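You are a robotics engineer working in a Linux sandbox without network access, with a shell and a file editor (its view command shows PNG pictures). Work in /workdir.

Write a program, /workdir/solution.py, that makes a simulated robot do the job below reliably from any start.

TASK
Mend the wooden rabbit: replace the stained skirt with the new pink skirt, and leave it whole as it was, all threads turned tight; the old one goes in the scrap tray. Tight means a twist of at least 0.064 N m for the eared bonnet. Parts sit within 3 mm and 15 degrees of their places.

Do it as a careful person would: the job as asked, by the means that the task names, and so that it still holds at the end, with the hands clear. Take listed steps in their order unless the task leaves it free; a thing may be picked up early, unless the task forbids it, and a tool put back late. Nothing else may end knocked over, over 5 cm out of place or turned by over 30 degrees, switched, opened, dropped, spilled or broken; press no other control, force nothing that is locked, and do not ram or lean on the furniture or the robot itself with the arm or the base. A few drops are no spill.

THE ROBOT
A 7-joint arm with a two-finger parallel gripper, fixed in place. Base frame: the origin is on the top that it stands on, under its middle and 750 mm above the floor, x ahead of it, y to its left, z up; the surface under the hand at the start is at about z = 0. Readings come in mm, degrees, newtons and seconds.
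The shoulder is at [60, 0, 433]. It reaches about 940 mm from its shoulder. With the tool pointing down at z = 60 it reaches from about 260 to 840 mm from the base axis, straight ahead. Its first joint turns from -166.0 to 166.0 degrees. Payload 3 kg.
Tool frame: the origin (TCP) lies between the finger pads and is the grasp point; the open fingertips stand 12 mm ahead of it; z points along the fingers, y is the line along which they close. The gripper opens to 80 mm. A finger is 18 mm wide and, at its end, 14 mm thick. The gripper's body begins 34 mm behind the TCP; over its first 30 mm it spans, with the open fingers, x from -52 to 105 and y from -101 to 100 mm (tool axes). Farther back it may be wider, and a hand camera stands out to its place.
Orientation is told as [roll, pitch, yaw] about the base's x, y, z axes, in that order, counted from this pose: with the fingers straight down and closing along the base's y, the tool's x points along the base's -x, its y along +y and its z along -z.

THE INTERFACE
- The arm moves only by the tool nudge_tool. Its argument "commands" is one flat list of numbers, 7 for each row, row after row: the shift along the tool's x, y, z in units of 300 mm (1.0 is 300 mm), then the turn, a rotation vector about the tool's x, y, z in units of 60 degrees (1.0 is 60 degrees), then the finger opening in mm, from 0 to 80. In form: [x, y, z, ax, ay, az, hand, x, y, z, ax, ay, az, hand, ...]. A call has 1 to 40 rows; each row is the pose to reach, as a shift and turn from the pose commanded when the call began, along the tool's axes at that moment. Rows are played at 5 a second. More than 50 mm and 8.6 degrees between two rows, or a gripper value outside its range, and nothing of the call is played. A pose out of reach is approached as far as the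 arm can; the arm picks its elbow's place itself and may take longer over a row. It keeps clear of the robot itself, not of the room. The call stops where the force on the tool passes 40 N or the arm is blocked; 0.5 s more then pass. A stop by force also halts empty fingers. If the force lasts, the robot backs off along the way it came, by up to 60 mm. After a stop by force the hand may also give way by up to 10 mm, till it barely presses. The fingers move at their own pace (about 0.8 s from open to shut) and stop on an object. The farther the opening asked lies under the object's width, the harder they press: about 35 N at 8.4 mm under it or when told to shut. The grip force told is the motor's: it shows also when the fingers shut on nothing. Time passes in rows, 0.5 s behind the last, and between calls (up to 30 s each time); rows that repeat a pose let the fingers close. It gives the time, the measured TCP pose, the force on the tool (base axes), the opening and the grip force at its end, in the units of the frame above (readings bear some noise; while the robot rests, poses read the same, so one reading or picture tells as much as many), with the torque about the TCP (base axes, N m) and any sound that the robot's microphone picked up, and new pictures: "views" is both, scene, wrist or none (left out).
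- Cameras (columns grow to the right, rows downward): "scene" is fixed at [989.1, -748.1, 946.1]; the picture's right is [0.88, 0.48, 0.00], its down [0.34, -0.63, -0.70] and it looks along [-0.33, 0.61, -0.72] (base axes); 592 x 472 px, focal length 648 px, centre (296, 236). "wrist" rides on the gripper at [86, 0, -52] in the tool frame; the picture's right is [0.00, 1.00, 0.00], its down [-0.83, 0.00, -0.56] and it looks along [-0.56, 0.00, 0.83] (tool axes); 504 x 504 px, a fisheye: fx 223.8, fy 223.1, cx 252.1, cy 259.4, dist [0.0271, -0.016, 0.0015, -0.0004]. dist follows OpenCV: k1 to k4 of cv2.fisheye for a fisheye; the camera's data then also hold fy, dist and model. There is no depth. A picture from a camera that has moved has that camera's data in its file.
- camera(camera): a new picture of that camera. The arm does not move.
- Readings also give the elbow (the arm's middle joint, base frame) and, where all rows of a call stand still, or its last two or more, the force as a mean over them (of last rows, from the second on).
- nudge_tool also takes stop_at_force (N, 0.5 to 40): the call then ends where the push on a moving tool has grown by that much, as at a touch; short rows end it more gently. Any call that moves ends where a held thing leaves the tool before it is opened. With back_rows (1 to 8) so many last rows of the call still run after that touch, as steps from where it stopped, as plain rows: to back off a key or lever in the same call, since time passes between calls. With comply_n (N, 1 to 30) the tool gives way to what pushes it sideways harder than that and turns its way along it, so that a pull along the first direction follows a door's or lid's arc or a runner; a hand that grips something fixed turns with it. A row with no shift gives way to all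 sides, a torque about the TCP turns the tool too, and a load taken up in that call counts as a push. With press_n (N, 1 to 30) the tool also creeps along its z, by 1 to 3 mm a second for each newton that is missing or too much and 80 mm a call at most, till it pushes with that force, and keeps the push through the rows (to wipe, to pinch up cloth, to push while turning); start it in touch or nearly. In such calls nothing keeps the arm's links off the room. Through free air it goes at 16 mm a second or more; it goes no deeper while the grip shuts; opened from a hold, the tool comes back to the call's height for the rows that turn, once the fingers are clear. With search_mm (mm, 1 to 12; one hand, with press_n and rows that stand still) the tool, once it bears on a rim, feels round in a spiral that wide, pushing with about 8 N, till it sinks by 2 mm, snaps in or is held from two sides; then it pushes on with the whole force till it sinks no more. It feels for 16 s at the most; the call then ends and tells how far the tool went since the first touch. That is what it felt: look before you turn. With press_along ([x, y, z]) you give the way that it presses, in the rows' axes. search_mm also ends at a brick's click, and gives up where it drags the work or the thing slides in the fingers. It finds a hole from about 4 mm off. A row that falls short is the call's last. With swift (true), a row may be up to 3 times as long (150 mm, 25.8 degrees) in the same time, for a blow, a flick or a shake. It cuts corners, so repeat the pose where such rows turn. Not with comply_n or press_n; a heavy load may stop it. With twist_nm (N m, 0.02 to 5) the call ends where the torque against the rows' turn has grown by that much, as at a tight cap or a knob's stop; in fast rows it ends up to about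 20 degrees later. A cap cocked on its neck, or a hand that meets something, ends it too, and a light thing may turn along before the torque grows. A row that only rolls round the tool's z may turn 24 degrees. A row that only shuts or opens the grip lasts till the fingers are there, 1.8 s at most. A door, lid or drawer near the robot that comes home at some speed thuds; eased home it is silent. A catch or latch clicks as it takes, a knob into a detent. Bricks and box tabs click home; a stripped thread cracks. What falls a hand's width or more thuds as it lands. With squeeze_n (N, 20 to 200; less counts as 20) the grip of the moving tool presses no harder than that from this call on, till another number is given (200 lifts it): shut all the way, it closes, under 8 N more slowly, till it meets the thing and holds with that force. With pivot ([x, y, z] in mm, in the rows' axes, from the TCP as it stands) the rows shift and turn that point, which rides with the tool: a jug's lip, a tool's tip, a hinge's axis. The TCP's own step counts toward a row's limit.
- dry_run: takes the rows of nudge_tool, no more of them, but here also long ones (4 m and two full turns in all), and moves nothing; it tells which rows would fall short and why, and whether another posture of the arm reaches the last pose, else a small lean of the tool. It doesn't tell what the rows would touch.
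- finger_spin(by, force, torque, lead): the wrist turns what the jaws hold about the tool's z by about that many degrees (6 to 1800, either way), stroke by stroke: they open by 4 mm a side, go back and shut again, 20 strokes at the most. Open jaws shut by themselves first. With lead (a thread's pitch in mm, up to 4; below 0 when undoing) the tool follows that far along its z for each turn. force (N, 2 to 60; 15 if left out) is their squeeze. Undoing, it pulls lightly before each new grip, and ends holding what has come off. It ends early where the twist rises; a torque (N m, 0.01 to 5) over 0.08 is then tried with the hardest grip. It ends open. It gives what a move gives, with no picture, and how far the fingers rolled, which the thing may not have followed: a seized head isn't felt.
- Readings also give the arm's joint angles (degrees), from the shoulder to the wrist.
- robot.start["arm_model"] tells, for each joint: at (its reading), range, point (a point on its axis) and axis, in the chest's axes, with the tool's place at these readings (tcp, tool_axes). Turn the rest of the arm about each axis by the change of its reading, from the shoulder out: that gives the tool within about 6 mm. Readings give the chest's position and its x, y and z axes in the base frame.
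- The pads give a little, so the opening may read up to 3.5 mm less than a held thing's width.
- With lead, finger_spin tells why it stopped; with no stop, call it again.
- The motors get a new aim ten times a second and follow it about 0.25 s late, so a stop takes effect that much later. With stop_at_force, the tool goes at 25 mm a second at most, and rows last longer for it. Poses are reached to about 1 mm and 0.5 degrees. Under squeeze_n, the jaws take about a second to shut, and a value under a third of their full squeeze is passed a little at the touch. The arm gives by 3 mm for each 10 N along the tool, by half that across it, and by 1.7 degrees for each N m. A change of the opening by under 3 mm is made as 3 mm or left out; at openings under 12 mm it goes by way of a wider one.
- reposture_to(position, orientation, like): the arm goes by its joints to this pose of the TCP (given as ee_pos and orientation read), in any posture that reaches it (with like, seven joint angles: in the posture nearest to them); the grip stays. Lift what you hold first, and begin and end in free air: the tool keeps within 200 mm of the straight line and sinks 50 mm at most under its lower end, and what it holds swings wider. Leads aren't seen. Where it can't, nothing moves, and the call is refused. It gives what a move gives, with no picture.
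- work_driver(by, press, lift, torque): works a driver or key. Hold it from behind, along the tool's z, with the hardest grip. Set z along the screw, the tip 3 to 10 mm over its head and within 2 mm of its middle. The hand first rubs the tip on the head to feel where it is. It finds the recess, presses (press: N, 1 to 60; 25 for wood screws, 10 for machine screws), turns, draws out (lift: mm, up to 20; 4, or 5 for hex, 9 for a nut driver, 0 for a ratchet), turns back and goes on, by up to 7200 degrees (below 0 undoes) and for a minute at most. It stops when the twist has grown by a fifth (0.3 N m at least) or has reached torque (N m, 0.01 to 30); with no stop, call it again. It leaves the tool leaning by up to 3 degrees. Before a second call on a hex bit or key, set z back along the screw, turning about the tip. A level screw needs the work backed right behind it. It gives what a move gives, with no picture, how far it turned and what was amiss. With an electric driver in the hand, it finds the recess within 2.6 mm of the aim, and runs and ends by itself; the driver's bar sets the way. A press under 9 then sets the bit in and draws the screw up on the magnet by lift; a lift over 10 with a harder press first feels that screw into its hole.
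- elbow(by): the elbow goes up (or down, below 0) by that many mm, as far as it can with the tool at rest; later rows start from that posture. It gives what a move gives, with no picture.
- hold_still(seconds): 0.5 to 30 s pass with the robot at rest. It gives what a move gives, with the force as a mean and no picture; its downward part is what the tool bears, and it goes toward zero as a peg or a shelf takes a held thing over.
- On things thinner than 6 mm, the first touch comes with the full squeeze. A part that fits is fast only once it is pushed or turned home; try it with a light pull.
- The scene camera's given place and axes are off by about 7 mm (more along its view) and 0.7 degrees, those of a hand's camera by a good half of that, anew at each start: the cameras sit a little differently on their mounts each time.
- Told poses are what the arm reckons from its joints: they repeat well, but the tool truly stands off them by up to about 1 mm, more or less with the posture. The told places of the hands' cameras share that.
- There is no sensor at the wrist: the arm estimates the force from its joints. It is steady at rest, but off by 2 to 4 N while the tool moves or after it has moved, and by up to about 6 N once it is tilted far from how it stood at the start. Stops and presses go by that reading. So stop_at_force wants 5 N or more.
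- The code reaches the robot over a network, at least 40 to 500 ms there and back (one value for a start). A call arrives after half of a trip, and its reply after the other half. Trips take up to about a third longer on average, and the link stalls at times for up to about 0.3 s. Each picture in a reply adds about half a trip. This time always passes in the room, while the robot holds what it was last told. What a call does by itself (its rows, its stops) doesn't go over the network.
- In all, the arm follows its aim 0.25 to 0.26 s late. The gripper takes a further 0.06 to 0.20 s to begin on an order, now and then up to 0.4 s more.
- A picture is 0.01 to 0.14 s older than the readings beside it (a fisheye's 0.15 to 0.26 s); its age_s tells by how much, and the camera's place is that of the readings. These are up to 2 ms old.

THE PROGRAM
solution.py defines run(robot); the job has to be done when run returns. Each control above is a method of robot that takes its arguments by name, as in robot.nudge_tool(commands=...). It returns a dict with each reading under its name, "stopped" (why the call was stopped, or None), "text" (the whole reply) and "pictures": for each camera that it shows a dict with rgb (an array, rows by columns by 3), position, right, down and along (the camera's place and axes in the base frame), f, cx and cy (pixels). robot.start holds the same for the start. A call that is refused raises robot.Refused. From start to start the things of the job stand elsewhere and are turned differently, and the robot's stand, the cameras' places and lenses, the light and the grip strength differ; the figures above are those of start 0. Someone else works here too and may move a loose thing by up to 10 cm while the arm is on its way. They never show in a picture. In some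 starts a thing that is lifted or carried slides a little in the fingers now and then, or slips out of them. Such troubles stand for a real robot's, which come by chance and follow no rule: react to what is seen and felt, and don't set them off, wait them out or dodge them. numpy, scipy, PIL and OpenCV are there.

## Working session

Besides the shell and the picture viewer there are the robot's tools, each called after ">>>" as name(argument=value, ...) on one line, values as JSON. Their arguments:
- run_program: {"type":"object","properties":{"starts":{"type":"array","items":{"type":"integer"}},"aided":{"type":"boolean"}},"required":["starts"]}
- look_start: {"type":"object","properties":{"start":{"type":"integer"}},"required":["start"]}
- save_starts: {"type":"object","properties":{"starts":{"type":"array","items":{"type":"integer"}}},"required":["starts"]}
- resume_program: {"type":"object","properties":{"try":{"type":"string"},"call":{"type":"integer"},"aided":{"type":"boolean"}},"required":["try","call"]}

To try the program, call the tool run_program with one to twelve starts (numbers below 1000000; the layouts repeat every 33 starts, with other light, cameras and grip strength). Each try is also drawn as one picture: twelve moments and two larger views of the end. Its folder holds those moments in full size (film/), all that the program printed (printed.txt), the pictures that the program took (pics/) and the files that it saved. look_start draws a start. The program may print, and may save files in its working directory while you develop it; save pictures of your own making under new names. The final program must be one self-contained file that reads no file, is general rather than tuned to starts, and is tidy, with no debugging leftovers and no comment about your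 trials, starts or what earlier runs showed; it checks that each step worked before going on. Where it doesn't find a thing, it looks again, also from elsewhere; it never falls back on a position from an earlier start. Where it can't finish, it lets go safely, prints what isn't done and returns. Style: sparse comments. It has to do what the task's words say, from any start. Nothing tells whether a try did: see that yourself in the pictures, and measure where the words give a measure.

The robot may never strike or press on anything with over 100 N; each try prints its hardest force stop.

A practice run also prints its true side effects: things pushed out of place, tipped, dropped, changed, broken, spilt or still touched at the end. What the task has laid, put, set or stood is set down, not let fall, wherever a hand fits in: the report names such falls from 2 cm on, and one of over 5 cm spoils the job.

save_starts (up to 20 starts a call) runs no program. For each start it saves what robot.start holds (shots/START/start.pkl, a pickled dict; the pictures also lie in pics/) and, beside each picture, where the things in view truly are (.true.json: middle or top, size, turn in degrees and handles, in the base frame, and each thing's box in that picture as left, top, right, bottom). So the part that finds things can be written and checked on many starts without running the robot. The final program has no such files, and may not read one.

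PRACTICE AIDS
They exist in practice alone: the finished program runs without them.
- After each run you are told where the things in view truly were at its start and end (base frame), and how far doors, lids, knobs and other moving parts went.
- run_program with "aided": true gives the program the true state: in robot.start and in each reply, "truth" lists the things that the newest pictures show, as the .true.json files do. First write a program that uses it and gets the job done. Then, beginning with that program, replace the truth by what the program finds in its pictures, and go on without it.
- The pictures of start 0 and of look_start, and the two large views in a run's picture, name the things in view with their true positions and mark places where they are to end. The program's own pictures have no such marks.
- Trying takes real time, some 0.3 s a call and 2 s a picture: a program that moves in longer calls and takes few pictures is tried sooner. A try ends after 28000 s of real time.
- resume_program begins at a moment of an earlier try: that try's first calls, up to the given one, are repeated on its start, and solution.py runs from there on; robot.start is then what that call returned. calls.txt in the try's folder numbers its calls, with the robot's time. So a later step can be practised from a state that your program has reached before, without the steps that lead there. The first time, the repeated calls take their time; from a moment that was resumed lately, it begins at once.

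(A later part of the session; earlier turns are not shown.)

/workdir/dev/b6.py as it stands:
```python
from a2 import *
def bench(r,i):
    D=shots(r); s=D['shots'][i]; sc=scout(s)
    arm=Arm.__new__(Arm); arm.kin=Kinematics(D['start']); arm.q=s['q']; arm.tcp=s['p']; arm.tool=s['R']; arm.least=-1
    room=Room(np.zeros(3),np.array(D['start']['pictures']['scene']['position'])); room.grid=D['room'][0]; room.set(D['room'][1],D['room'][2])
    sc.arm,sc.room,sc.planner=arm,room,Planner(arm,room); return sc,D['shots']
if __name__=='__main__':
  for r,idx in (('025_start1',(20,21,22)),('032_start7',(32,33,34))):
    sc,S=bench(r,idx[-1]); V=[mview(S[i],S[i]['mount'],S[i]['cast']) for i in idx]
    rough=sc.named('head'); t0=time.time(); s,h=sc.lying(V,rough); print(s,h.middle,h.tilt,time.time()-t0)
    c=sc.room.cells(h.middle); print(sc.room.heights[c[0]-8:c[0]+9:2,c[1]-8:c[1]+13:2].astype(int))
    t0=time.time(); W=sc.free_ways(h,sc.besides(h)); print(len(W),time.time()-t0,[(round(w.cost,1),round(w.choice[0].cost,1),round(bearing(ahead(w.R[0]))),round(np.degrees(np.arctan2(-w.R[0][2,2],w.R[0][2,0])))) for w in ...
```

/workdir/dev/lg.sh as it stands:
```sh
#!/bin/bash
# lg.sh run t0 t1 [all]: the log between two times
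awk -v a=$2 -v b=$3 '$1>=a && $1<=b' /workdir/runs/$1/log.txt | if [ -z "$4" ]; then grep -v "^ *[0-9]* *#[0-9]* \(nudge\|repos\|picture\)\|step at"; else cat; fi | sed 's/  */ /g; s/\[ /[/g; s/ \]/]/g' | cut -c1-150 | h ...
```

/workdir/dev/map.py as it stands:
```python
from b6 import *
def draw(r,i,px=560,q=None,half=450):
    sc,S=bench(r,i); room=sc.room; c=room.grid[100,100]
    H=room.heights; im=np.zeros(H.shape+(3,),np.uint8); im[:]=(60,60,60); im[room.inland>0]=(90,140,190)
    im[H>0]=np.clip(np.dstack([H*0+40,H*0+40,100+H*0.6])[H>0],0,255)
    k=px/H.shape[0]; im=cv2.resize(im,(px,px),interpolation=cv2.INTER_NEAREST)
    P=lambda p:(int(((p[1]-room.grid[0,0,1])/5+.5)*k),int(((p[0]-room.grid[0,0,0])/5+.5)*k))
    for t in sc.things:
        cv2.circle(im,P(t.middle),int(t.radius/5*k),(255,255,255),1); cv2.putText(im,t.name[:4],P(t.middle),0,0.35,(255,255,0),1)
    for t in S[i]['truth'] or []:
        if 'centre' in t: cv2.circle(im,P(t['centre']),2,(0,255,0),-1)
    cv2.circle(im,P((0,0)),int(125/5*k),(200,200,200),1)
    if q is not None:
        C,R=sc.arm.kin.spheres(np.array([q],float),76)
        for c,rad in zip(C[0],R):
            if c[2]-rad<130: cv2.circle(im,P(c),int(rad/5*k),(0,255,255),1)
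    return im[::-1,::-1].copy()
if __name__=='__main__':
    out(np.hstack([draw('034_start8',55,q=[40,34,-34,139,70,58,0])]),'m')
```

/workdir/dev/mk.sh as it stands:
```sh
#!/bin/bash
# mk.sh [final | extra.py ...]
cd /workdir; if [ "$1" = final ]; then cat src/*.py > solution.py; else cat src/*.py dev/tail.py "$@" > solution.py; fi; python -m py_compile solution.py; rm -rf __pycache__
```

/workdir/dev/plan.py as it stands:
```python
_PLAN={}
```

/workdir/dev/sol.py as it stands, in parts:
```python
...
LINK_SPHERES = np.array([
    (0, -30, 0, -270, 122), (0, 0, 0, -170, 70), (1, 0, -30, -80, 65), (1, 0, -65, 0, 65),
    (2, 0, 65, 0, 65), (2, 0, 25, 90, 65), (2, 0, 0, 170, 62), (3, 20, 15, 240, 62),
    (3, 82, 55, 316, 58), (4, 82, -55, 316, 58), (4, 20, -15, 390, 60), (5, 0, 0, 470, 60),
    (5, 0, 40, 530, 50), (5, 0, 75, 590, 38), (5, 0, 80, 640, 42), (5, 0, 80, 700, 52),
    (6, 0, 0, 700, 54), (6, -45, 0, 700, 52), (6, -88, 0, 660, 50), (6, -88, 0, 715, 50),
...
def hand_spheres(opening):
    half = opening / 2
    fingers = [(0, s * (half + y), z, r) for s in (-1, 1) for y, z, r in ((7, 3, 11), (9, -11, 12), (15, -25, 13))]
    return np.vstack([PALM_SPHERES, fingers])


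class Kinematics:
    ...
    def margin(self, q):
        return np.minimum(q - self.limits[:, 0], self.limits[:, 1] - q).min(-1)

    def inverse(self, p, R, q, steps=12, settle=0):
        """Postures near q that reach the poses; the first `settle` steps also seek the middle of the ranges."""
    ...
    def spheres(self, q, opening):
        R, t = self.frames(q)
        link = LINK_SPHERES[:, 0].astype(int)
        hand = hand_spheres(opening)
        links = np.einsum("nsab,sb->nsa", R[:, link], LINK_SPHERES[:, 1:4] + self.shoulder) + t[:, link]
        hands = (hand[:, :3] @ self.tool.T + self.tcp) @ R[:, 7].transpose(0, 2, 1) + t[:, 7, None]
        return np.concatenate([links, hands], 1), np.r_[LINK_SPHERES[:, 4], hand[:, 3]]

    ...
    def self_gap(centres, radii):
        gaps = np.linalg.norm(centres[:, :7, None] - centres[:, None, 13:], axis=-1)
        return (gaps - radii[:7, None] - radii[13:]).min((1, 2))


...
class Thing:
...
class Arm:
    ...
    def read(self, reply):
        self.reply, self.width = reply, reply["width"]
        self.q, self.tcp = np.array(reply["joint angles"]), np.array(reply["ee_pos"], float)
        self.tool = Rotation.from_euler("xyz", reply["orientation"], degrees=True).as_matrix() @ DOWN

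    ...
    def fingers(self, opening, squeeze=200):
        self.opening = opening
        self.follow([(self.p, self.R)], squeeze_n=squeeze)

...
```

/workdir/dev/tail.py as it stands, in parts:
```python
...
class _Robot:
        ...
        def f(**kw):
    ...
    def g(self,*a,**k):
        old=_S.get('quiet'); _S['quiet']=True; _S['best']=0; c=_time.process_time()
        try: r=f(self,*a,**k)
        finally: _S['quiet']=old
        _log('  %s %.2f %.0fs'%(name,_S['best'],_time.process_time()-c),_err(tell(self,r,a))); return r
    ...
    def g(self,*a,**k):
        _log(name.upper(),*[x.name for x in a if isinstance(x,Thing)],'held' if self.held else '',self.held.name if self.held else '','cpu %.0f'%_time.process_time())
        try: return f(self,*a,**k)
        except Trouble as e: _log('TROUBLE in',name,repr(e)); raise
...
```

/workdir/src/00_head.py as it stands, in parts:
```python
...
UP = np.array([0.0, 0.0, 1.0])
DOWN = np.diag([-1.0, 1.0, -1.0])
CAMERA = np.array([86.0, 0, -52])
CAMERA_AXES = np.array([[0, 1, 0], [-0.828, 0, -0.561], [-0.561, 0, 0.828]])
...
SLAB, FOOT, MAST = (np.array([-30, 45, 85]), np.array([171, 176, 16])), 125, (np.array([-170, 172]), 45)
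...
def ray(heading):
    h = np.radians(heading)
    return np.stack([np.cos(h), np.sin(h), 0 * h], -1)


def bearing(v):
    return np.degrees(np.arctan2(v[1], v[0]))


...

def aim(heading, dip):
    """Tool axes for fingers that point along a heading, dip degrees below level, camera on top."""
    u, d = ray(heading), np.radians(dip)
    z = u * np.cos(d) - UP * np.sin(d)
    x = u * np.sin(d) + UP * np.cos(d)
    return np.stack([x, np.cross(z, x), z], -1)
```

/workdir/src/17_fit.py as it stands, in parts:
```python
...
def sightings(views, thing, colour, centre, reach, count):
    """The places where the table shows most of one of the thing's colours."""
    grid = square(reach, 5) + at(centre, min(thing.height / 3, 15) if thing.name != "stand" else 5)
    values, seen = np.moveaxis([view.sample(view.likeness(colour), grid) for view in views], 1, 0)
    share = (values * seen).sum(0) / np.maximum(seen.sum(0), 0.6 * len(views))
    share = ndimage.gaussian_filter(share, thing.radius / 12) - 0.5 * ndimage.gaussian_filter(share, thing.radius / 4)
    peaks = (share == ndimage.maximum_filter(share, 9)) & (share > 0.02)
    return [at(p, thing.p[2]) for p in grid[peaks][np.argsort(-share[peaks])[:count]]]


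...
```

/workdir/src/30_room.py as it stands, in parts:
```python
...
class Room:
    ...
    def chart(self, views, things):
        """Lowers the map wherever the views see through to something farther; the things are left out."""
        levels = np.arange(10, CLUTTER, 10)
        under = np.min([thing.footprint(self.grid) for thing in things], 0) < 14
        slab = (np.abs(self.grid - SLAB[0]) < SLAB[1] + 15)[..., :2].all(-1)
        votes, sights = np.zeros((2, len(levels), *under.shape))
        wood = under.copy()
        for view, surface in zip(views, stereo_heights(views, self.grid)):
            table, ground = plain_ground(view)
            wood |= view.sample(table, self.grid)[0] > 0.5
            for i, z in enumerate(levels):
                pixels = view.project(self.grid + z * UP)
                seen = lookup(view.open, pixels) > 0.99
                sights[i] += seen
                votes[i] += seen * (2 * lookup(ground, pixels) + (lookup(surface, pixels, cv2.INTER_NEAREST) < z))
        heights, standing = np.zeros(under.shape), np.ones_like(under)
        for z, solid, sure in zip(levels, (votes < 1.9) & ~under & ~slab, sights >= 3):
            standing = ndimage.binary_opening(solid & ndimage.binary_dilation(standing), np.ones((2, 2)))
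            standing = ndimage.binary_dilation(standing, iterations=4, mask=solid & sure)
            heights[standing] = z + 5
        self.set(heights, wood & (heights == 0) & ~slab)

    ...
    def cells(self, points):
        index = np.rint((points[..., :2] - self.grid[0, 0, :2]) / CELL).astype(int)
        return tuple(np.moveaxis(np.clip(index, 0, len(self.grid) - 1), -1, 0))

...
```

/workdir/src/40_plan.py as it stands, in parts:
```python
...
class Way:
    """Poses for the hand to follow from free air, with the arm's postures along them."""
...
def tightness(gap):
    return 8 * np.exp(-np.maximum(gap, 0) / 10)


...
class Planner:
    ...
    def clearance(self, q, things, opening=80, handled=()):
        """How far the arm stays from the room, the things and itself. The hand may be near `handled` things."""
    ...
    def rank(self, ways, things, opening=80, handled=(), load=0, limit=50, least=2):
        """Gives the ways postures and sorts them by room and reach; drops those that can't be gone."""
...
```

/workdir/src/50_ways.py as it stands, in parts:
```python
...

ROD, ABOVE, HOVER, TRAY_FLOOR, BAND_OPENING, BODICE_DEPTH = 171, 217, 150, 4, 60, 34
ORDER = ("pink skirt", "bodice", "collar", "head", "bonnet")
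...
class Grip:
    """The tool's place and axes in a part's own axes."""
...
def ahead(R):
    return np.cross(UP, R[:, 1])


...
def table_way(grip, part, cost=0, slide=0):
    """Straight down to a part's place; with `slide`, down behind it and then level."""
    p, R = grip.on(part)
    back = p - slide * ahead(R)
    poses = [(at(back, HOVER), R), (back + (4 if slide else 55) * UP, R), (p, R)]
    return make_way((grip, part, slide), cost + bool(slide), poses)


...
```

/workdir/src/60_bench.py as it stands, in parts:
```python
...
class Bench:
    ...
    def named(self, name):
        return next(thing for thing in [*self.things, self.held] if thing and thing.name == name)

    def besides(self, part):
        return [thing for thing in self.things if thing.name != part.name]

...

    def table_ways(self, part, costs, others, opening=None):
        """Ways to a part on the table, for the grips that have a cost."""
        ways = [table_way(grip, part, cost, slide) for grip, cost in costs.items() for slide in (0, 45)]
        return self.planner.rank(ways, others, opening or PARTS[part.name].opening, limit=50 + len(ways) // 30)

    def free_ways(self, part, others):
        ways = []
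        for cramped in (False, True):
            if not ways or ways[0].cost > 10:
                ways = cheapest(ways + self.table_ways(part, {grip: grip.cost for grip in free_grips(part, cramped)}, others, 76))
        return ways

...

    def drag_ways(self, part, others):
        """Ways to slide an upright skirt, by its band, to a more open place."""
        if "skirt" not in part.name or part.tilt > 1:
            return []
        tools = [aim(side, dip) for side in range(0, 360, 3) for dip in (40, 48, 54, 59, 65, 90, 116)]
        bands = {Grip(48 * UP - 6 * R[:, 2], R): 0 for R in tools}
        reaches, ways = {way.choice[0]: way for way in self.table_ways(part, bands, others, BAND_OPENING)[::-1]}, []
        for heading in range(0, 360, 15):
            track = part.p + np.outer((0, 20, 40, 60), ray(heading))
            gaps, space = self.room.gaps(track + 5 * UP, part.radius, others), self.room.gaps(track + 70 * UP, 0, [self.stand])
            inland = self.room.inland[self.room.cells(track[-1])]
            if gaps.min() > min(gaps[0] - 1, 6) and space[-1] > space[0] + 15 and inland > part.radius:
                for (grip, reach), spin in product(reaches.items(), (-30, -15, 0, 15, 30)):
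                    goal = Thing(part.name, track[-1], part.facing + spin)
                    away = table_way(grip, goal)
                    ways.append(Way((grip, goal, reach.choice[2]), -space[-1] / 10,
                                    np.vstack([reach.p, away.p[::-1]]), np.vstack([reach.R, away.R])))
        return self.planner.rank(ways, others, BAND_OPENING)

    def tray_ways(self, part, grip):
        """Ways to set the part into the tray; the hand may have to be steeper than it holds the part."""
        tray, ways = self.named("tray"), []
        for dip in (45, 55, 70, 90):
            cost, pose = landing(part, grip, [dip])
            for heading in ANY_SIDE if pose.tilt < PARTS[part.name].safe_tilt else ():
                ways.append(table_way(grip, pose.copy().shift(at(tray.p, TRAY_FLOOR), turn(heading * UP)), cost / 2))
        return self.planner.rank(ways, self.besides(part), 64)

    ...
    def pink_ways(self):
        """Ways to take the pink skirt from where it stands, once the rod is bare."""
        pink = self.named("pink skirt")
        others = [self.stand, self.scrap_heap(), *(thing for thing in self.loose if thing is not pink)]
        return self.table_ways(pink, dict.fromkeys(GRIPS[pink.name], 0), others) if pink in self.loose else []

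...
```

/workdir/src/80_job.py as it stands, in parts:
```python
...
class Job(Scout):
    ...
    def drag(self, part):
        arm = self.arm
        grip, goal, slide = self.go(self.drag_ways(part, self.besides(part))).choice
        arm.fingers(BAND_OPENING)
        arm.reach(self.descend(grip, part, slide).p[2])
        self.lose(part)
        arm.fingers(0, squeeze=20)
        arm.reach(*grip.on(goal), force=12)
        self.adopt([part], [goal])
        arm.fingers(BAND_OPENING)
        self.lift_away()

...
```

```bash
cd /workdir; cp -r src /tmp/src_039; python - <<'E'
import re
def sub(f,a,b):
    s=open(f).read(); assert s.count(a)==1,(f,a,s.count(a)); open(f,'w').write(s.replace(a,b))
sub('src/17_fit.py','''    peaks = (share == ndimage.maximum_filter(share, 9)) & (share > 0.02)
''','''    peaks = (share == ndimage.maximum_filter(share, 9)) & (share > 0.02) & ~under_slab(grid, -15)
''')
sub('src/00_head.py','''def aim(heading''','''def under_slab(points, margin):
    return (np.abs(points - SLAB[0]) < SLAB[1] + margin)[..., :2].all(-1)


def aim(heading''')
sub('src/30_room.py','''slab = (np.abs(self.grid - SLAB[0]) < SLAB[1] + 15)[..., :2].all(-1)''','''slab = under_slab(self.grid, 15)''')
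sub('src/40_plan.py','np.maximum(gap, 0) / 10','np.maximum(gap, -5) / 10')
sub('src/60_bench.py','''    def table_ways(self, part, costs, others, opening=None):''','''    def table_ways(self, part, costs, others, opening=None, least=2):''')
sub('src/60_bench.py','limit=50 + len(ways) // 30)','limit=50 + len(ways) // 30, least=least)')
s=open('src/60_bench.py').read(); a=s.index('    def drag_ways'); b=s.index('    def tray_ways')
s=s[:a]+'''    def drag_ways(self, part, others):
        """Ways to pull an upright skirt to a more open place, with the fingertips hooked round its band."""
        if "skirt" not in part.name or part.tilt > 1:
            return []
        tools = [aim(side, dip) for side in range(0, 360, 3) for dip in (40, 47, 52, 56, 60, 66)]
        hooks = {Grip(39 * UP + 3 * ahead(R) - R @ FINGERTIP, R): 0 for R in tools}
        reaches, ways = {way.choice[0]: way for way in self.table_ways(part, hooks, others, BAND_OPENING, -2)[::-1]}, []
        for heading in range(0, 360, 15):
            track = part.p + np.outer((0, 20, 40, 60), ray(heading))
            gaps, space = self.room.gaps(track + 5 * UP, part.radius, others), self.room.gaps(track + 70 * UP, 0, [self.stand])
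            inland = self.room.inland[self.room.cells(track[-1])]
            if gaps.min() > min(gaps[0] - 1, 6) and space[-1] > space[0] + 15 and inland > part.radius:
                for (grip, reach), spin in product(reaches.items(), (-30, -15, 0, 15, 30)):
                    goal = Thing(part.name, track[-1], part.facing + spin)
                    away = table_way(grip, goal)
                    if max(ray(heading) @ ahead(way.R[0]) for way in (reach, away)) < -0.6:
                        ways.append(Way((grip, goal, reach.choice[2]), reach.cost - space[-1] / 10,
                                        np.vstack([reach.p, away.p[::-1]]), np.vstack([reach.R, away.R])))
        return self.planner.rank(ways, others, BAND_OPENING, least=-2)

'''+s[b:]
open('src/60_bench.py','w').write(s)
sub('src/00_head.py','''CAMERA = np.array([86.0, 0, -52])''','''CAMERA, FINGERTIP = np.array([86.0, 0, -52]), np.array([-9.0, 0, 12])''')
sub('src/80_job.py','arm.fingers(0, squeeze=20)','arm.fingers(HOOK_OPENING, squeeze=20)')
sub('src/50_ways.py','TRAY_FLOOR, BAND_OPENING, BODICE_DEPTH = 171, 217, 150, 4, 60, 34','TRAY_FLOOR, BAND_OPENING, HOOK_OPENING, BODICE_DEPTH = 171, 217, 150, 4, 60, 33, 34')
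E
head -12 dev/a2.py; cat dev/r1.py; dev/mk.sh dev/plan.py; cd dev; cat > d13.py <<'E'
from map import *
sc,S=bench('039_start15',26); p=sc.named('pink skirt'); others=sc.besides(p)
t=time.time(); W=sc.drag_ways(p,others); print(len(W),time.time()-t)
for w in W[:8]:
    H=hand_spheres(60); g=sc.room.gaps(w.p[2]+H[:,:3]@w.R[2].T,H[:,3],others)
    H=hand_spheres(36); g2=sc.room.gaps(w.p[2]+H[:,:3]@w.R[2].T,H[:,3],others)
    print(round(w.cost,1),round(bearing(ahead(w.R[0]))),round(np.degrees(np.arctan2(-w.R[0][2,2],w.R[0][2,0]))),round(bearing(ahead(w.R[-1]))),w.choice[1].p.round(),w.choice[2],g.min().round(1),g2.min().round(1),sc.planner.clearance(w.q,others,60).round(1))
E
python d13.py; python d8.py 039_start15
```

```text
from tr import *
from types import SimpleNamespace as NS
D=shots('025_start1'); S=D['shots']
def th(t):
    x=Thing(t[0],t[1]); x.R=t[2]; return x
def scout(s):
    sc=Scout.__new__(Scout); sc.stack=[th(t) for t in s['stack']]; sc.loose=[th(t) for t in s['loose']]
    sc.arm=NS(tcp=s['p'],tool=s['R'],width=s['width']); sc.held=s['held'] and th(s['held']); sc.grip=s['grip'] and Grip(*s['grip'])
    if sc.held:
        sc.held.R=s['R']@sc.grip.R.T; sc.held.p=s['p']-sc.held.R@sc.grip.p
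    return sc
if __name__=='__main__':
_RESUME=('037_start24',511)
def _HOOK(j):
    j.heading=-20
0 0.4056742191314697
039_start15 no stack
```

```bash
cd /workdir/dev; head -8 tr.py; cat > d13.py <<'E'
from map import *
sc,S=bench('039_start15',26); p=sc.named('pink skirt'); others=sc.besides(p)
kin=sc.arm.kin
for side in (-105,-102,-99):
  for dip in (50,54,56,59,62):
    R=aim(side,dip); tcp=p.p+39*UP+3*ahead(R)-R@FINGERTIP
    q,ok=kin.inverse(tcp[None],R[None],np.array([[55,30,10,155,-25,28,13.]]),settle=10)
    C,r=kin.spheres(q,60); g=sc.room.gaps(C[0],r,others); n=len(LINK_SPHERES)
    print(side,dip,ok,q.round(),'links',g[4:n].min().round(1),g[4:n].argmin()+4,'hand',g[n:].min().round(1),g[n:].argmin(),'self',kin.self_gap(C,r).round(), 'cl',sc.planner.clearance(q,others,60).round(1),kin.margin(q).round())
E
python d13.py
```

```text
from dv import *
def shots(r): return pickle.load(open(f'/workdir/runs/{r}/shots.pkl','rb'))
if __name__=='__main__':
  for r in sys.argv[1:]:
    S=shots(r); last={}; print('==',r)
    for i,s in enumerate(S['shots']):
        for t in s['truth'] or []:
            if t['name'] in('rabbit stand','eared bonnet'):
-105 50 [ True] [[ 53.  33.  12. 150. -20.  39.  11.]] links 15.1 20 hand -1.2 10 self [77.] cl [-1.2] [24.]
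-105 54 [ True] [[ 53.  32.  12. 153. -22.  34.  13.]] links 21.0 20 hand 2.5 10 self [69.] cl [2.5] [21.]
-105 56 [ True] [[ 52.  31.  12. 154. -24.  31.  14.]] links 21.0 20 hand 2.5 10 self [65.] cl [2.5] [20.]
-105 59 [ True] [[ 52.  31.  11. 156. -27.  27.  15.]] links 24.1 20 hand 0.9 0 self [59.] cl [0.9] [18.]
-105 62 [ True] [[ 51.  30.  11. 158. -30.  23.  18.]] links 27.0 20 hand -0.7 0 self [54.] cl [-0.7] [16.]
-102 50 [ True] [[ 54.  33.  12. 150. -22.  40.  11.]] links 14.6 20 hand 2.1 10 self [78.] cl [2.1] [24.]
-102 54 [ True] [[ 54.  32.  12. 153. -24.  34.  12.]] links 20.4 20 hand 3.6 12 self [70.] cl [3.6] [21.]
-102 56 [ True] [[ 53.  31.  12. 154. -26.  32.  13.]] links 21.0 20 hand 3.5 24 self [66.] cl [3.5] [20.]
-102 59 [ True] [[ 53.  31.  11. 156. -29.  28.  15.]] links 23.2 20 hand 2.3 24 self [60.] cl [2.3] [18.]
-102 62 [ True] [[ 52.  30.  10. 157. -32.  24.  18.]] links 26.3 20 hand 0.8 6 self [54.] cl [0.8] [17.]
-99 50 [ True] [[ 55.  33.  12. 150. -24.  40.  11.]] links 14.0 20 hand 0.6 15 self [78.] cl [0.6] [24.]
-99 54 [ True] [[ 55.  32.  11. 152. -26.  35.  12.]] links 19.7 20 hand 2.5 24 self [71.] cl [2.5] [22.]
-99 56 [ True] [[ 54.  31.  11. 154. -28.  32.  13.]] links 20.4 20 hand 1.7 24 self [67.] cl [1.7] [20.]
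-99 59 [ True] [[ 54.  31.  11. 156. -31.  28.  15.]] links 23.2 20 hand 0.5 24 self [61.] cl [0.5] [18.]
-99 62 [ True] [[ 53.  30.  10. 157. -35.  24.  17.]] links 26.3 20 hand -0.7 24 self [56.] cl [-0.7] [17.]
```

```bash
cd /workdir; python - <<'E'
def sub(f,a,b):
    s=open(f).read(); assert s.count(a)==1,(f,a,s.count(a)); open(f,'w').write(s.replace(a,b))
sub('src/60_bench.py','opening=None, least=2):','opening=None, slides=(0, 45)):')
sub('src/60_bench.py','for slide in (0, 45)]','for slide in slides]')
sub('src/60_bench.py',', least=least)',')')
sub('src/60_bench.py','BAND_OPENING, -2)[::-1]','BAND_OPENING, (0, 15, 45))[::-1]')
sub('src/60_bench.py','BAND_OPENING, least=-2)','BAND_OPENING)')
sub('src/40_plan.py','np.maximum(gap, -5) / 10','np.maximum(gap, 0) / 10')
E
dev/mk.sh dev/plan.py; cd dev; cat > d13.py <<'E'
from map import *
sc,S=bench('039_start15',26); p=sc.named('pink skirt'); others=sc.besides(p)
tools = [aim(side, dip) for side in range(0, 360, 3) for dip in (40, 47, 52, 56, 60, 66)]
hooks = {Grip(39 * UP + 3 * ahead(R) - R @ FINGERTIP, R): 0 for R in tools}
def hd(w,i=0): return round(float(w.cost),1),round(bearing(ahead(w.R[i]))),round(np.degrees(np.arctan2(-w.R[0][2,2],w.R[0][2,0]))),w.choice[2]
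W=sc.table_ways(p,hooks,others,60,(0,15,45)); print(len(W),[hd(w) for w in W[:10]])
for heading in range(0, 120, 15):
    track = p.p + np.outer((0, 20, 40, 60), ray(heading))
    print(heading,sc.room.gaps(track + 5 * UP, p.radius, others).round(), sc.room.gaps(track + 70 * UP, 0, [sc.stand]).round(),sc.room.inland[sc.room.cells(track[-1])].round())
W=sc.drag_ways(p,others); print(len(W))
for w in W[:8]: print(hd(w),hd(w,-1),w.choice[1].p.round())
E
python d13.py
```

```text
0 []
0 [27. 30. 11. -7.] [ 5. 24. 44. 57.] 55.0
15 [27. 29. 17.  4.] [ 5. 25. 45. 55.] 51.0
30 [27. 26. 25. 18.] [ 5. 25. 44. 46.] 51.0
45 [27. 26. 22. 21.] [ 5. 25. 38. 38.] 49.0
60 [27. 22. 15. 13.] [ 5. 25. 32. 29.] 49.0
75 [27. 20. 11.  4.] [ 5. 25. 28. 21.] 35.0
90 [27. 16.  6. -4.] [ 5. 24. 23. 13.] 21.0
105 [27. 18.  6. -6.] [ 5. 23. 23. 11.] 18.0
0
```

```bash
cd /workdir/dev; cat > d13.py <<'E'
from map import *
sc,S=bench('039_start15',26); p=sc.named('pink skirt'); others=sc.besides(p)
H=hand_spheres(60)
for side,dip in ((-102,54),(-102,56),(-99,54),(-105,54)):
  R=aim(side,dip); tcp=p.p+39*UP+3*ahead(R)-R@FINGERTIP
  for back in (0,5,10,15,25,45):
    o=[]
    for z in (0,4,15,30,45,60,80,100):
        g=sc.room.gaps(tcp-back*ahead(R)+z*UP+H[:,:3]@R.T,H[:,3],others); o.append('%5.1f(%2d)'%(g.min(),g.argmin()))
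    print(side,dip,'back %2d'%back,*o)
print(H.round()[[0,6,10,12,14,15,23,24]])
E
python d13.py
```

```text
-102 54 back  0   3.6(12)   3.3(24)  -3.9(23)  -4.3(23)  -4.3(23)   1.5(23)   9.6( 0)   9.6( 0)
-102 54 back  5   0.9(12)   2.3(12)   0.8(23)   0.6(23)   0.6(23)   4.7(23)  12.9( 0)  12.9( 0)
-102 54 back 10  -1.1(12)   0.4(12)   5.1(14)   5.5(23)   5.5(23)   8.6(23)  16.5( 0)  16.5( 0)
-102 54 back 15  -2.5(10)  -0.8(10)   2.8(14)   7.6(14)  10.4(23)  12.8(23)  19.9( 0)  20.2( 0)
-102 54 back 25  -6.0(10)  -3.8(10)  -1.3(14)   4.9(14)  13.5(14)  21.4(24)  27.3( 0)  28.1( 0)
-102 54 back 45  -6.6(10)  -4.8(25)  -3.6(25)   1.3(24)   7.0(24)  13.0(23)  23.2(23)  34.4(23)
-102 56 back  0   3.5(24)   2.5(24)  -4.3(23)  -4.7(23)  -4.7(23)   1.2(23)   8.2( 0)   8.2( 0)
-102 56 back  5   3.0(10)   4.2(10)   0.4(23)   0.2(23)   0.2(23)   4.3(23)  11.5( 0)  11.5( 0)
-102 56 back 10  -0.1(10)   1.3(10)   5.2(23)   5.0(23)   5.0(23)   8.2(23)  15.0( 0)  15.0( 0)
-102 56 back 15  -2.5(10)  -0.8(10)   3.5(14)   9.4(14)   9.9(23)  12.4(23)  18.6( 0)  18.6( 0)
-102 56 back 25  -6.0(10)  -3.8(10)  -0.2(14)   7.0(14)  13.5(14)  21.4(24)  26.1( 0)  26.4( 0)
-102 56 back 45  -6.6(10)  -4.8(25)  -3.6(25)   3.8(24)   8.2(23)  13.0(23)  23.2(23)  34.4(23)
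-99 54 back  0   2.5(24)   1.3(24)  -5.7(23)  -6.3(23)  -6.3(23)   0.6(23)  13.6( 0)  13.6( 0)
-99 54 back  5   1.0(15)   1.9(15)  -1.0(23)  -1.3(23)  -1.3(23)   3.3(23)  17.2( 0)  17.2( 0)
-99 54 back 10  -1.3(15)  -0.2(15)   2.8(14)   3.6(23)   3.6(23)   7.0(23)  20.7( 0)  21.0( 0)
-99 54 back 15  -2.0(10)  -0.4(10)   1.0(14)   6.4(14)   8.6(23)  11.2(23)  24.3( 0)  25.0( 0)
-99 54 back 25  -6.0(10)  -3.8(10)  -1.3(14)   4.9(14)  13.5(14)  20.3(23)  29.5(23)  33.2( 0)
-99 54 back 45  -6.6(10)  -4.8(25)  -3.6(25)   3.8(14)   8.2(23)  13.0(23)  23.2(23)  34.4(23)
-105 54 back  0   2.5(10)   3.7(10)  -2.0(23)  -2.4(23)  -2.4(23)   1.7( 0)   5.7( 0)   5.7( 0)
-105 54 back  5  -0.1(10)   1.3(10)   2.7(23)   2.5(23)   2.5(23)   4.8( 0)   8.8( 0)   8.8( 0)
-105 54 back 10  -2.5(10)  -0.8(10)   5.2(10)   7.3(23)   7.3(23)   8.0( 0)  12.0( 0)  12.0( 0)
-105 54 back 15  -4.6(10)  -2.6(10)   4.0(10)   9.4(14)  11.5( 0)  11.5( 0)  15.5( 0)  15.5( 0)
-105 54 back 25  -6.6(10)  -4.2(10)   1.0(14)   6.4(14)  14.5(14)  19.0( 0)  22.5( 0)  23.0( 0)
-105 54 back 45  -6.6(10)  -4.8(25)  -3.6(25)   2.8(24)   7.9(24)  13.4(23)  23.4(23)  34.6(23)
[[  0. -82. -54.  24.]
 [  0.   0. -54.  24.]
 [  0.  55. -54.  24.]
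 [  0.  82. -54.  24.]
 [-41.   0. -57.  17.]
 [-41.   0. -76.  17.]
 [  0.  37.   3.  11.]
 [  0.  39. -11.  12.]]
```

```bash
cd /workdir; python - <<'E'
def sub(f,a,b):
    s=open(f).read(); assert s.count(a)==1,(f,a,s.count(a)); open(f,'w').write(s.replace(a,b))
sub('src/50_ways.py','(back + (4 if slide else 55) * UP, R)','(back + np.interp(slide, (0, 15, 45), (55, 25, 4)) * UP, R)')
sub('src/50_ways.py','down behind it and then level.','down behind it and then on a slant.')
E
dev/mk.sh dev/plan.py; cd dev; cat > d13.py <<'E'
from map import *
sc,S=bench('039_start15',26); p=sc.named('pink skirt'); others=sc.besides(p)
tools = [aim(side, dip) for side in range(0, 360, 3) for dip in (40, 47, 52, 56, 60, 66)]
hooks = {Grip(39 * UP + 3 * ahead(R) - R @ FINGERTIP, R): 0 for R in tools}
def hd(w,i=0): return round(float(w.cost),1),round(bearing(ahead(w.R[i]))),round(np.degrees(np.arctan2(-w.R[0][2,2],w.R[0][2,0]))),w.choice[2]
W=sc.table_ways(p,hooks,others,60,(0,15,45)); print(len(W),[hd(w) for w in W[:10]])
W=sc.drag_ways(p,others); print(len(W))
for w in W[:8]: print(hd(w),hd(w,-1),w.choice[1].p.round())
E
python d13.py
```

```text
24 [(7.7, -104, 56, 15), (7.7, -104, 56, 15), (7.7, -104, 56, 15), (7.7, -104, 56, 15), (7.8, -104, 56, 15), (7.9, -101, 52, 15), (7.9, -101, 52, 15), (7.9, -104, 56, 15), (7.9, -101, 52, 15), (7.9, -101, 52, 15)]
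0
```

```bash
cd /workdir/dev; cat > d13.py <<'E'
from map import *
sc,S=bench('039_start15',26); p=sc.named('pink skirt'); others=sc.besides(p)
H=hand_spheres(60)
def pose(pos,side,dip):
    R=aim(side,dip); return pos+39*UP+3*ahead(R)-R@FINGERTIP,R
for head in (15,30,45,60):
  for spin in (0,-15,-30,-45):
    o=[]
    for f in (0,1/6,1/3,.5,2/3,5/6,1):
        tcp,R=pose(p.p+60*f*ray(head),-102+spin*f,56)
        g=sc.room.gaps(tcp+H[:,:3]@R.T,H[:,3],others); o.append('%5.1f(%2d)'%(g.min(),g.argmin()))
    print(head,'%3d'%spin,*o)
E
python d13.py
```

```text
15   0   3.5(24)   2.5(10)   0.9(12)  -2.5(12)  -2.5(12)  -4.2(12)  -2.0(12)
15 -15   3.5(24)  -0.5( 0)  -5.9( 0)  -9.8( 0) -11.6( 0) -11.4( 0)  -9.1( 0)
15 -30   3.5(24)  -3.7( 0) -12.7( 0) -20.5( 0) -24.0( 0) -24.0( 0) -24.0( 0)
15 -45   3.5(24)  -6.8( 0) -18.8( 0) -24.0( 0) -26.9( 1) -27.0( 1) -27.0( 1)
30   0   3.5(24)   2.5(10)  -0.1(12)  -4.2(12)  -6.0(12)  -6.6(12)  -6.6(12)
30 -15   3.5(24)  -0.1(12)  -2.9(12)  -6.6(12)  -6.6(12)  -6.6(12)  -6.6(12)
30 -30   3.5(24)  -1.2( 0)  -7.5( 0) -12.7( 0) -16.5( 0) -19.0( 0) -20.1( 0)
30 -45   3.5(24)  -4.3( 0) -13.6( 0) -21.9( 0) -24.0( 0) -24.0( 1) -27.0( 1)
45   0   3.5(24)   0.4(12)  -2.5(10)  -4.6(12)  -6.6(12)  -6.6(12)  -6.6(12)
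45 -15   3.5(24)  -0.1(10)  -4.6(12)  -6.6(12)  -6.6(12)  -6.6(12)  -6.0(10)
45 -30   3.5(24)  -2.5(12)  -6.0(12)  -6.6(12)  -7.2( 0)  -8.2( 0)  -8.6( 0)
45 -45   3.5(24)  -2.5(10)  -8.4( 0) -14.2( 0) -18.7( 0) -22.1( 0) -24.0( 0)
60   0   3.5(24)  -0.1(10)  -4.6(12)  -6.0(10)  -6.6(10)  -6.6(10)  -6.6(10)
60 -15   3.5(24)  -2.0(12)  -6.0(12)  -6.6(12)  -6.6(10)  -6.6(10)  -6.6(10)
60 -30   3.5(24)  -2.5(10)  -6.6(12)  -6.6(10)  -6.6(10)  -6.6(10)  -7.8(25)
60 -45   3.5(24)  -4.6(12)  -6.6(12)  -6.8( 0)  -9.0( 0)  -9.9( 0) -10.1( 1)
```

```bash
cd /workdir/dev; sed -i 's/(0,-15,-30,-45)/(8,15,22,30)/' d13.py; python d13.py; python - <<'E'
from map import *
sc,S=bench('039_start15',26); H=sc.room.heights; g=sc.room.grid
i0,j0=sc.room.cells(np.array([40,230,0.])); print('x down from',g[i0,j0][:2])
for i in range(i0,i0+44,3): print('%4d'%g[i,j0][0],*['%3d'%H[i,j] for j in range(j0,j0+44,3)])
E
```

```text
15   8   3.5(24)   4.8( 0)   3.0(10)   0.4(12)  -0.1(12)   0.4(12)   0.9(12)
15  15   3.5(24)   4.4(24)   4.7(12)   3.0(12)   2.5(12)   5.2(12)   6.3(12)
15  22   3.5(24)   3.7(24)   3.8(24)   3.9(24)   4.3(24)   8.0(12)   5.7(16)
15  30   3.5(24)   2.8(24)   2.1(24)   1.4(24)   1.1(24)   0.1(12)  -4.8(12)
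30   8   3.5(24)   2.5(10)  -0.1(10)  -1.1(12)  -4.6(12)  -4.6(12)  -5.5(12)
30  15   3.5(24)   2.5(10)   2.5(12)   0.4(10)  -0.1(12)  -2.5(12)  -2.0(12)
30  22   3.5(24)   5.2(10)   2.5(10)   3.0(10)   3.0(12)   2.5(12)   2.5(12)
30  30   3.5(24)   3.5(15)   3.5(15)   1.9(15)   3.5(15)   3.0(15)   5.7(15)
45   8   3.5(24)   2.5(10)  -0.1(10)  -4.2(10)  -5.5(12)  -6.6(12)  -6.6(12)
45  15   3.5(24)   2.5(10)  -0.1(10)  -2.0(10)  -2.9(10)  -5.5(12)  -6.0(12)
45  22   3.5(24)   2.5(10)  -0.1(10)  -0.1(10)  -2.0(10)  -2.9(10)  -2.5(12)
45  30   3.5(24)   2.5(10)  -0.2(15)  -1.7(15)  -1.7(15)  -1.2(14)  -1.6(14)
60   8   3.5(24)  -0.1(10)  -2.5(10)  -6.0(10)  -6.6(12)  -6.6(10)  -6.6(10)
60  15   3.5(24)   1.9(15)  -2.5(10)  -4.6(10)  -6.0(10)  -6.0(10)  -6.6(10)
60  22   3.5(24)   1.9(15)  -1.7(15)  -2.5(10)  -4.6(10)  -6.0(10)  -6.0(10)
60  30   3.5(24)   1.9(15)  -3.4(15)  -4.0(15)  -7.2(14)  -6.7(14)  -8.4(14)
x down from [ 41. 232.]
  41   0   0   0   0   0   0  45  75  65  65  65  65  85  85  95
  56   0   0   0   0   0   0  85  75  65  65  65  65  85  95 125
  71   0   0   0   0   0  75  65  75  75  75  75  75  75 125 135
  86   0   0   0   0   0  75  75  75  75  75  85  75 125 135 135
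 101   0   0   0   0  85  85  75  75  85  85  95  85 135 135 135
 116   0   0   0   0   0  85  85  75  85  85  95  95  85 135 135
 131   0   0   0   0   0  85  85  75  75  85  85  95  85  85  85
 146   0   0   0   0   0   0  85  85  75  85  75  65  85  85  85
 161   0   0   0   0   0   0   0   0  75  75  75  75  65  65  75
 176   0   0   0   0   0   0   0   0   0  75  75  75  75  65  65
 191   0   0   0   0   0   0   0   0   0   0  75  85  85  75  65
 206   0   0   0   0   0   0   0   0   0   0   0  85  85  85  75
 221   0   0   0   0   0   0   0   0   0   0   0   0   0  75  75
 236   0   0   0   0   0   0   0   0   0   0   0   0   0   0  75
 251   0   0   0   0   0   0   0   0   0   0   0   0   0   0   0
```

```bash
cd /workdir; python - <<'E'
def sub(f,a,b):
    s=open(f).read(); assert s.count(a)==1,(f,a,s.count(a)); open(f,'w').write(s.replace(a,b))
sub('src/60_bench.py','< -0.6:','< -0.15:')
sub('src/60_bench.py','product(reaches.items(), (-30, -15, 0, 15, 30))','product(reaches.items(), range(-30, 31, 6))')
E
dev/mk.sh dev/plan.py; cd dev; cat > d14.py <<'E'
from map import *
sc,S=bench('039_start15',26); p=sc.named('pink skirt'); others=sc.besides(p)
def hd(w,i=0): return round(float(w.cost),1),round(bearing(ahead(w.R[i]))),round(np.degrees(np.arctan2(-w.R[0][2,2],w.R[0][2,0])))
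t=time.time(); W=sc.drag_ways(p,others); print(len(W),time.time()-t)
for w in W[::8][:5]: print(hd(w),hd(w,-1),w.choice[1].p.round())
for y in (235,250,265):
    for x in (170,185,200):
        p.p=np.array([x,y,0.]); F=sc.free_ways(p,others); P=sc.pink_ways(); D=sc.drag_ways(p,others) if not F else []
        print(x,y,'free',F and hd(F[0]),'pink',P and hd(P[0]),'drag',D and (hd(D[0]),D[0].choice[1].p.round()),flush=True)
E
python d14.py
```

```text
24 0.3175010681152344
(10.1, -104, 56) (10.1, -74, 56) [197. 255.   0.]
(10.7, -104, 56) (10.7, -80, 56) [197. 255.   0.]
(10.8, -104, 56) (10.8, -80, 56) [197. 255.   0.]
170 235 free [] pink [] drag ((10.3, -89, 52), array([222., 265.,   0.]))
185 235 free (7.5, 169, 90) pink [] drag []
200 235 free (5.8, 169, 100) pink [] drag []
170 250 free (10.9, -89, 78) pink [] drag []
185 250 free (8.5, 169, 90) pink [] drag []
200 250 free (6.2, -5, 90) pink [] drag []
170 265 free (10.2, -10, 110) pink [] drag []
185 265 free (8.1, -11, 100) pink [] drag []
200 265 free (6.3, -11, 90) pink [] drag []
```

```bash
cd /workdir; cat > dev/r1.py <<'E'
_RESUME=('039_start15',84)
def _HOOK(j):
    if _S['t']>330 or j.stack[-1].name!='bonnet' or (j.held and j.held.name=='bonnet'): return False
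E
dev/mk.sh dev/r1.py; N=60 dev/lg.sh 039_start63 230 600 | cut -c1-140
```

```text
 261 match1 0.00 mv [-0.8 -0.3 0.] stand at [297 -77 13] err [-0.7 -0.2 12.9] f -100 df -0 tilt 0/0
 261 match1 1.51 mv [0.5 -0.4 0.] stand at [299 -77 0] err [0.7 -0.3 0.] f -100 df -0 tilt 0/0
 266 PARK held bonnet cpu 44
 268 check_grip 1.42 0s bonnet at [357 -89 178] err [-0.6 -1.3 -0.2] f -100 df -0 tilt 1/0
 301 went way 0 of 6 cost 17.0 heading -30 dip 89 dq [2 0 -2 0 1 0 -1]
 302 check_grip 1.71 0s bonnet at [198 -108 111] err [-0.1 -0.3 1.1] f 60 df 0 tilt 0/1
 308 TROUBLE in park OutOfReach('a pose was out of reach')
 308 RECOVER held bonnet cpu 49
 316 PARK held bonnet cpu 49
 317 check_grip 1.66 0s bonnet at [197 -107 139] err [0.4 -0.8 1.2] f 60 df -0 tilt 0/1
 374 went way 0 of 7 cost 19.6 heading -30 dip 89 dq [-2 0 2 0 -1 0 1]
 375 check_grip 1.72 0s bonnet at [198 -107 111] err [0.1 0.2 0.3] f 60 df -0 tilt 0/1
 382 TROUBLE in park OutOfReach('a pose was out of reach')
 382 RECOVER held bonnet cpu 53
 389 PARK held bonnet cpu 53
 391 check_grip 1.67 0s bonnet at [198 -106 139] err [0. 0.3 0.7] f 60 df -0 tilt 0/1
 410 went way 0 of 7 cost 22.8 heading -30 dip 89 dq [0 0 0 0 0 0 0]
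 411 check_grip 1.69 0s bonnet at [198 -107 111] err [0.2 -0.2 1.3] f 60 df -0 tilt 0/1
 417 TROUBLE in park OutOfReach('a pose was out of reach')
 417 RECOVER held bonnet cpu 58
 425 PARK held bonnet cpu 58
 426 check_grip 1.66 0s bonnet at [198 -107 139] err [-0.2 0.1 0.8] f 60 df -0 tilt 0/1
 484 went way 0 of 6 cost 24.1 heading -30 dip 89 dq [2 0 -1 0 0 0 1]
 485 check_grip 1.71 0s bonnet at [200 -109 112] err [0. 0.1 1.9] f 60 df -0 tilt 2/3
 491 TROUBLE in park OutOfReach('a pose was out of reach')
 491 RECOVER held bonnet cpu 63
 499 PARK held bonnet cpu 63
 500 check_grip 1.64 0s bonnet at [199 -107 139] err [0.5 -0. 1.] f 60 df -1 tilt 0/1
 518 went way 0 of 6 cost 24.2 heading -30 dip 91 dq [0 0 0 0 -1 0 1]
 519 check_grip 1.68 0s bonnet at [199 -107 111] err [-0.5 -0.1 1.4] f 60 df -0 tilt 1/1
 525 TROUBLE in park OutOfReach('a pose was out of reach')
 525 RECOVER held bonnet cpu 68
 533 PARK held bonnet cpu 68
 534 check_grip 1.66 0s bonnet at [198 -107 148] err [-0.1 -0. -0.] f 60 df -0 tilt 1/0
 591 TROUBLE in park Bump("stopped in row 18: the arm was blocked (arm near the robot's body); the commanded pose is now the measured one")
 591 RECOVER held bonnet cpu 74
 596 FIND stand held bonnet cpu 74
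```

>>> resume_program(try="039_start15", call=84, aided=true)

```text
start 15: the program ran to its end; ended at 382 s after 101 calls; force stops 0; side effects: none; picture: runs/040_start15/film.png
truly, at the start (base frame, mm): rabbit stand middle [269.0, 188.0, 86.0], turned 52.0 degrees; pink skirt middle [146.0, 225.0, 25.0], turned -22.0 degrees; blue bodice middle [272.0, 186.0, 91.0], turned 52.0 degrees; ruff collar middle [269.0, 188.0, 115.0], turned 52.0 degrees; wooden rabbit head middle [272.0, 185.0, 140.0], turned 52.0 degrees; eared bonnet middle [269.0, 188.0, 194.0], turned 52.0 degrees; stained skirt middle [269.0, 188.0, 47.0], turned 52.0 degrees; scrap tray top [343.0, 329.0, 4.0], turned 45.0 degrees; scrap tray middle [343.0, 329.0, 11.0], turned 45.0 degrees
truly, at the end (base frame, mm): rabbit stand middle [269.0, 188.0, 86.0], turned 52.0 degrees; pink skirt middle [202.0, 66.0, 25.0], turned 17.0 degrees; blue bodice middle [272.0, 186.0, 91.0], turned 52.0 degrees; ruff collar middle [269.0, 188.0, 115.0], turned 52.0 degrees; wooden rabbit head middle [272.0, 185.0, 140.0], turned 52.0 degrees; eared bonnet middle [269.0, 188.0, 194.0], turned 52.0 degrees; stained skirt middle [269.0, 188.0, 47.0], turned 52.0 degrees; scrap tray top [343.0, 329.0, 4.0], turned 45.0 degrees; scrap tray middle [343.0, 329.0, 11.0], turned 45.0 degrees; ball of yarn middle [105.0, 392.0, 49.0], turned -128.0 degrees; ball of yarn middle [104.0, 486.0, 104.0], turned -115.0 degrees; wicker basket middle [113.0, 481.0, 43.0], turned -127.0 degrees; ball of yarn middle [16.0, 459.0, 53.0], turned 65.0 degrees
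truly, parts that move: doll ear turns from -60 (shut) to 60 (open) degrees: 0.1 at the start, 0.1 to 0.1 on the way, 0.1 at the end; doll ear turns from -60 (shut) to 60 (open) degrees: 0.1 at the start, 0.1 to 0.1 on the way, 0.1 at the end; doll ear turns from -60 (shut) to 60 (open) degrees: 0.1 at the start, 0.1 to 0.1 on the way, 0.1 at the end; far doll arm turns from -40 (shut) to 170 (open) degrees: 0 at the start, 0 to 0 on the way, 0 at the end
```

```bash
cd /workdir; N=32 dev/lg.sh 040_start15 170 230 all | cut -c1-140; N=30 dev/lg.sh 040_start15 230 400 | cut -c1-110
```

```text
 177 step at call 84
 177 FETCH pink skirt cpu 1
 177 DRAG pink skirt cpu 4
 183 #85 repos 0 [147.3, 236.1, 149.7] F [1.1, -1.9, 2.7] Tz -0.08 w 80.0 [56 10 14 158 -9 46 1] 
 183 went way 0 of 36 cost 10.1 heading -102 dip 56 dq [0 0 0 0 0 0 0]
 185 #86 nudge 1 [147.4, 236.1, 149.6] F [1.1, -1.8, 2.6] Tz -0.09 w 60.1 [56 10 14 158 -9 46 1] 
 186 #88 picture 0
 186 locate 1.36 0s pink skirt at [146 225 0] err [-0.5 -0.4 0.] f -112 df 106 tilt 0/0
 188 #89 nudge 1 [147.9, 235.0, 149.8] F [-0.3, -1.6, 3.1] Tz 0.07 w 60.1 [56 10 14 158 -9 46 1] 
 192 #90 nudge 15 f7 [147.5, 235.5, 79.5] F [0.7, -1.9, 1.8] Tz -0.05 w 60.1 [58 26 10 154 -17 36 7] 
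 193 #92 picture 1
 193 locate 1.05 0s pink skirt at [146 224 0] err [-0.5 -0.7 0.] f -112 df 106 tilt 0/0
 194 #93 nudge 1 [147.4, 235.5, 79.5] F [0.7, -2.0, 1.8] Tz -0.05 w 60.1 [58 26 10 154 -17 35 7] 
 197 #94 nudge 6 f7 [144.6, 220.7, 57.4] F [0.6, -0.7, 3.6] Tz -0.02 w 60.1 [59 30 7 155 -20 31 9] 
 198 #95 nudge 1 f7 [144.4, 220.4, 54.6] F [1.5, -4.4, 2.8] Tz 0.0 w 60.1 [60 31 7 154 -20 30 9] 
 200 #96 nudge 1 [144.4, 220.2, 55.1] F [-1.1, -4.6, 8.1] Tz 0.05 w 37.4 [60 30 7 154 -20 30 9] 
 203 #97 nudge 13 f12 [197.6, 251.2, 55.5] F [0.4, -4.8, 4.4] Tz -0.01 w 37.4 [67 31 0 149 -41 34 0] 
 204 #98 nudge 1 [197.7, 251.0, 54.2] F [0.1, -5.2, 0.7] Tz 0.09 w 60.5 [67 32 0 148 -41 34 0] 
 206 #99 nudge 6 f7 [197.7, 250.6, 79.9] F [0.2, -3.0, 0.4] Tz 0.1 w 60.5 [66 26 2 151 -39 37 -2] 
 208 #100 nudge 3 [197.6, 251.1, 149.5] F [0.8, -3.2, 1.8] Tz 0.02 w 60.5 [63 12 6 156 -31 45 -10] 
 208 step at call 100
 208 FIND pink skirt cpu 4
 210 #101 repos 0 [86.5, 303.2, 340.2] F [2.0, -1.5, 0.6] Tz -0.09 w 60.5 [73 -17 13 148 1 78 -6] 
 210 went way 151 of 449 cost -3.8 heading -90 dip 60 dq [-2 0 2 0 1 0 -1]
 211 #103 picture 2
 215 #104 repos 0 [440.2, 114.2, 321.0] F [0.2, -0.6, 1.8] Tz -0.01 w 60.5 [24 0 -17 135 21 75 26] 
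 215 went way 96 of 449 cost -5.8 heading 150 dip 55 dq [6 0 -6 0 0 0 0]
 216 #106 picture 3
 219 #107 repos 0 [327.0, 330.7, 335.8] F [2.3, -1.3, 1.5] Tz -0.2 w 60.5 [43 6 4 124 9 84 13] 
 219 went way 26 of 449 cost -5.3 heading -150 dip 55 dq [0 0 1 0 0 0 0]
 220 #109 picture 4
 220 locate 1.41 0s stand at [268 188 0] err [-0.9 -0.2 0.] f -38 df 0 tilt 0/0
 233 went way 68 of 176 cost -4.1 heading 90 dip 105 dq [1 -1 0 0 1 -1 -1]
 243 went way 133 of 176 cost -4.1 heading -150 dip 105 dq [0 0 0 0 1 0 -1]
 249 went way 103 of 176 cost -2.4 heading 60 dip 90 dq [1 0 -1 0 0 0 0]
 251 lying 1.54 3s pink skirt at [195 256 0] err [-1.1 0.2 0.] f -80 df 79 tilt 0/0
 251 FETCH pink skirt cpu 10
 267 went way 0 of 23 cost 7.2 heading -7 dip 90 dq [2 0 -3 0 3 1 -3]
 270 locate 1.59 0s pink skirt at [195 257 0] err [-0.6 0.8 0.] f -80 df 78 tilt 0/0
 276 locate 1.47 0s pink skirt at [195 256 0] err [-1.1 0.5 0.] f -80 df 78 tilt 0/0
 290 PARK held pink skirt cpu 12
 291 check_grip 1.46 0s pink skirt at [197 257 128] err [-1.1 0.7 -0.5] f -80 df 79 tilt 4/0
 361 went way 0 of 3 cost 26.2 heading -0 dip 93 dq [-1 0 1 0 1 0 -2]
 362 check_grip 1.44 0s pink skirt at [201 68 128] err [-2. 0.5 0.7] f -73 df 80 tilt 2/3
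 381 locate 1.55 0s pink skirt at [201 66 0] err [-1.2 -0. -0.] f -73 df 80 tilt 0/0
 381 END cpu 14
```

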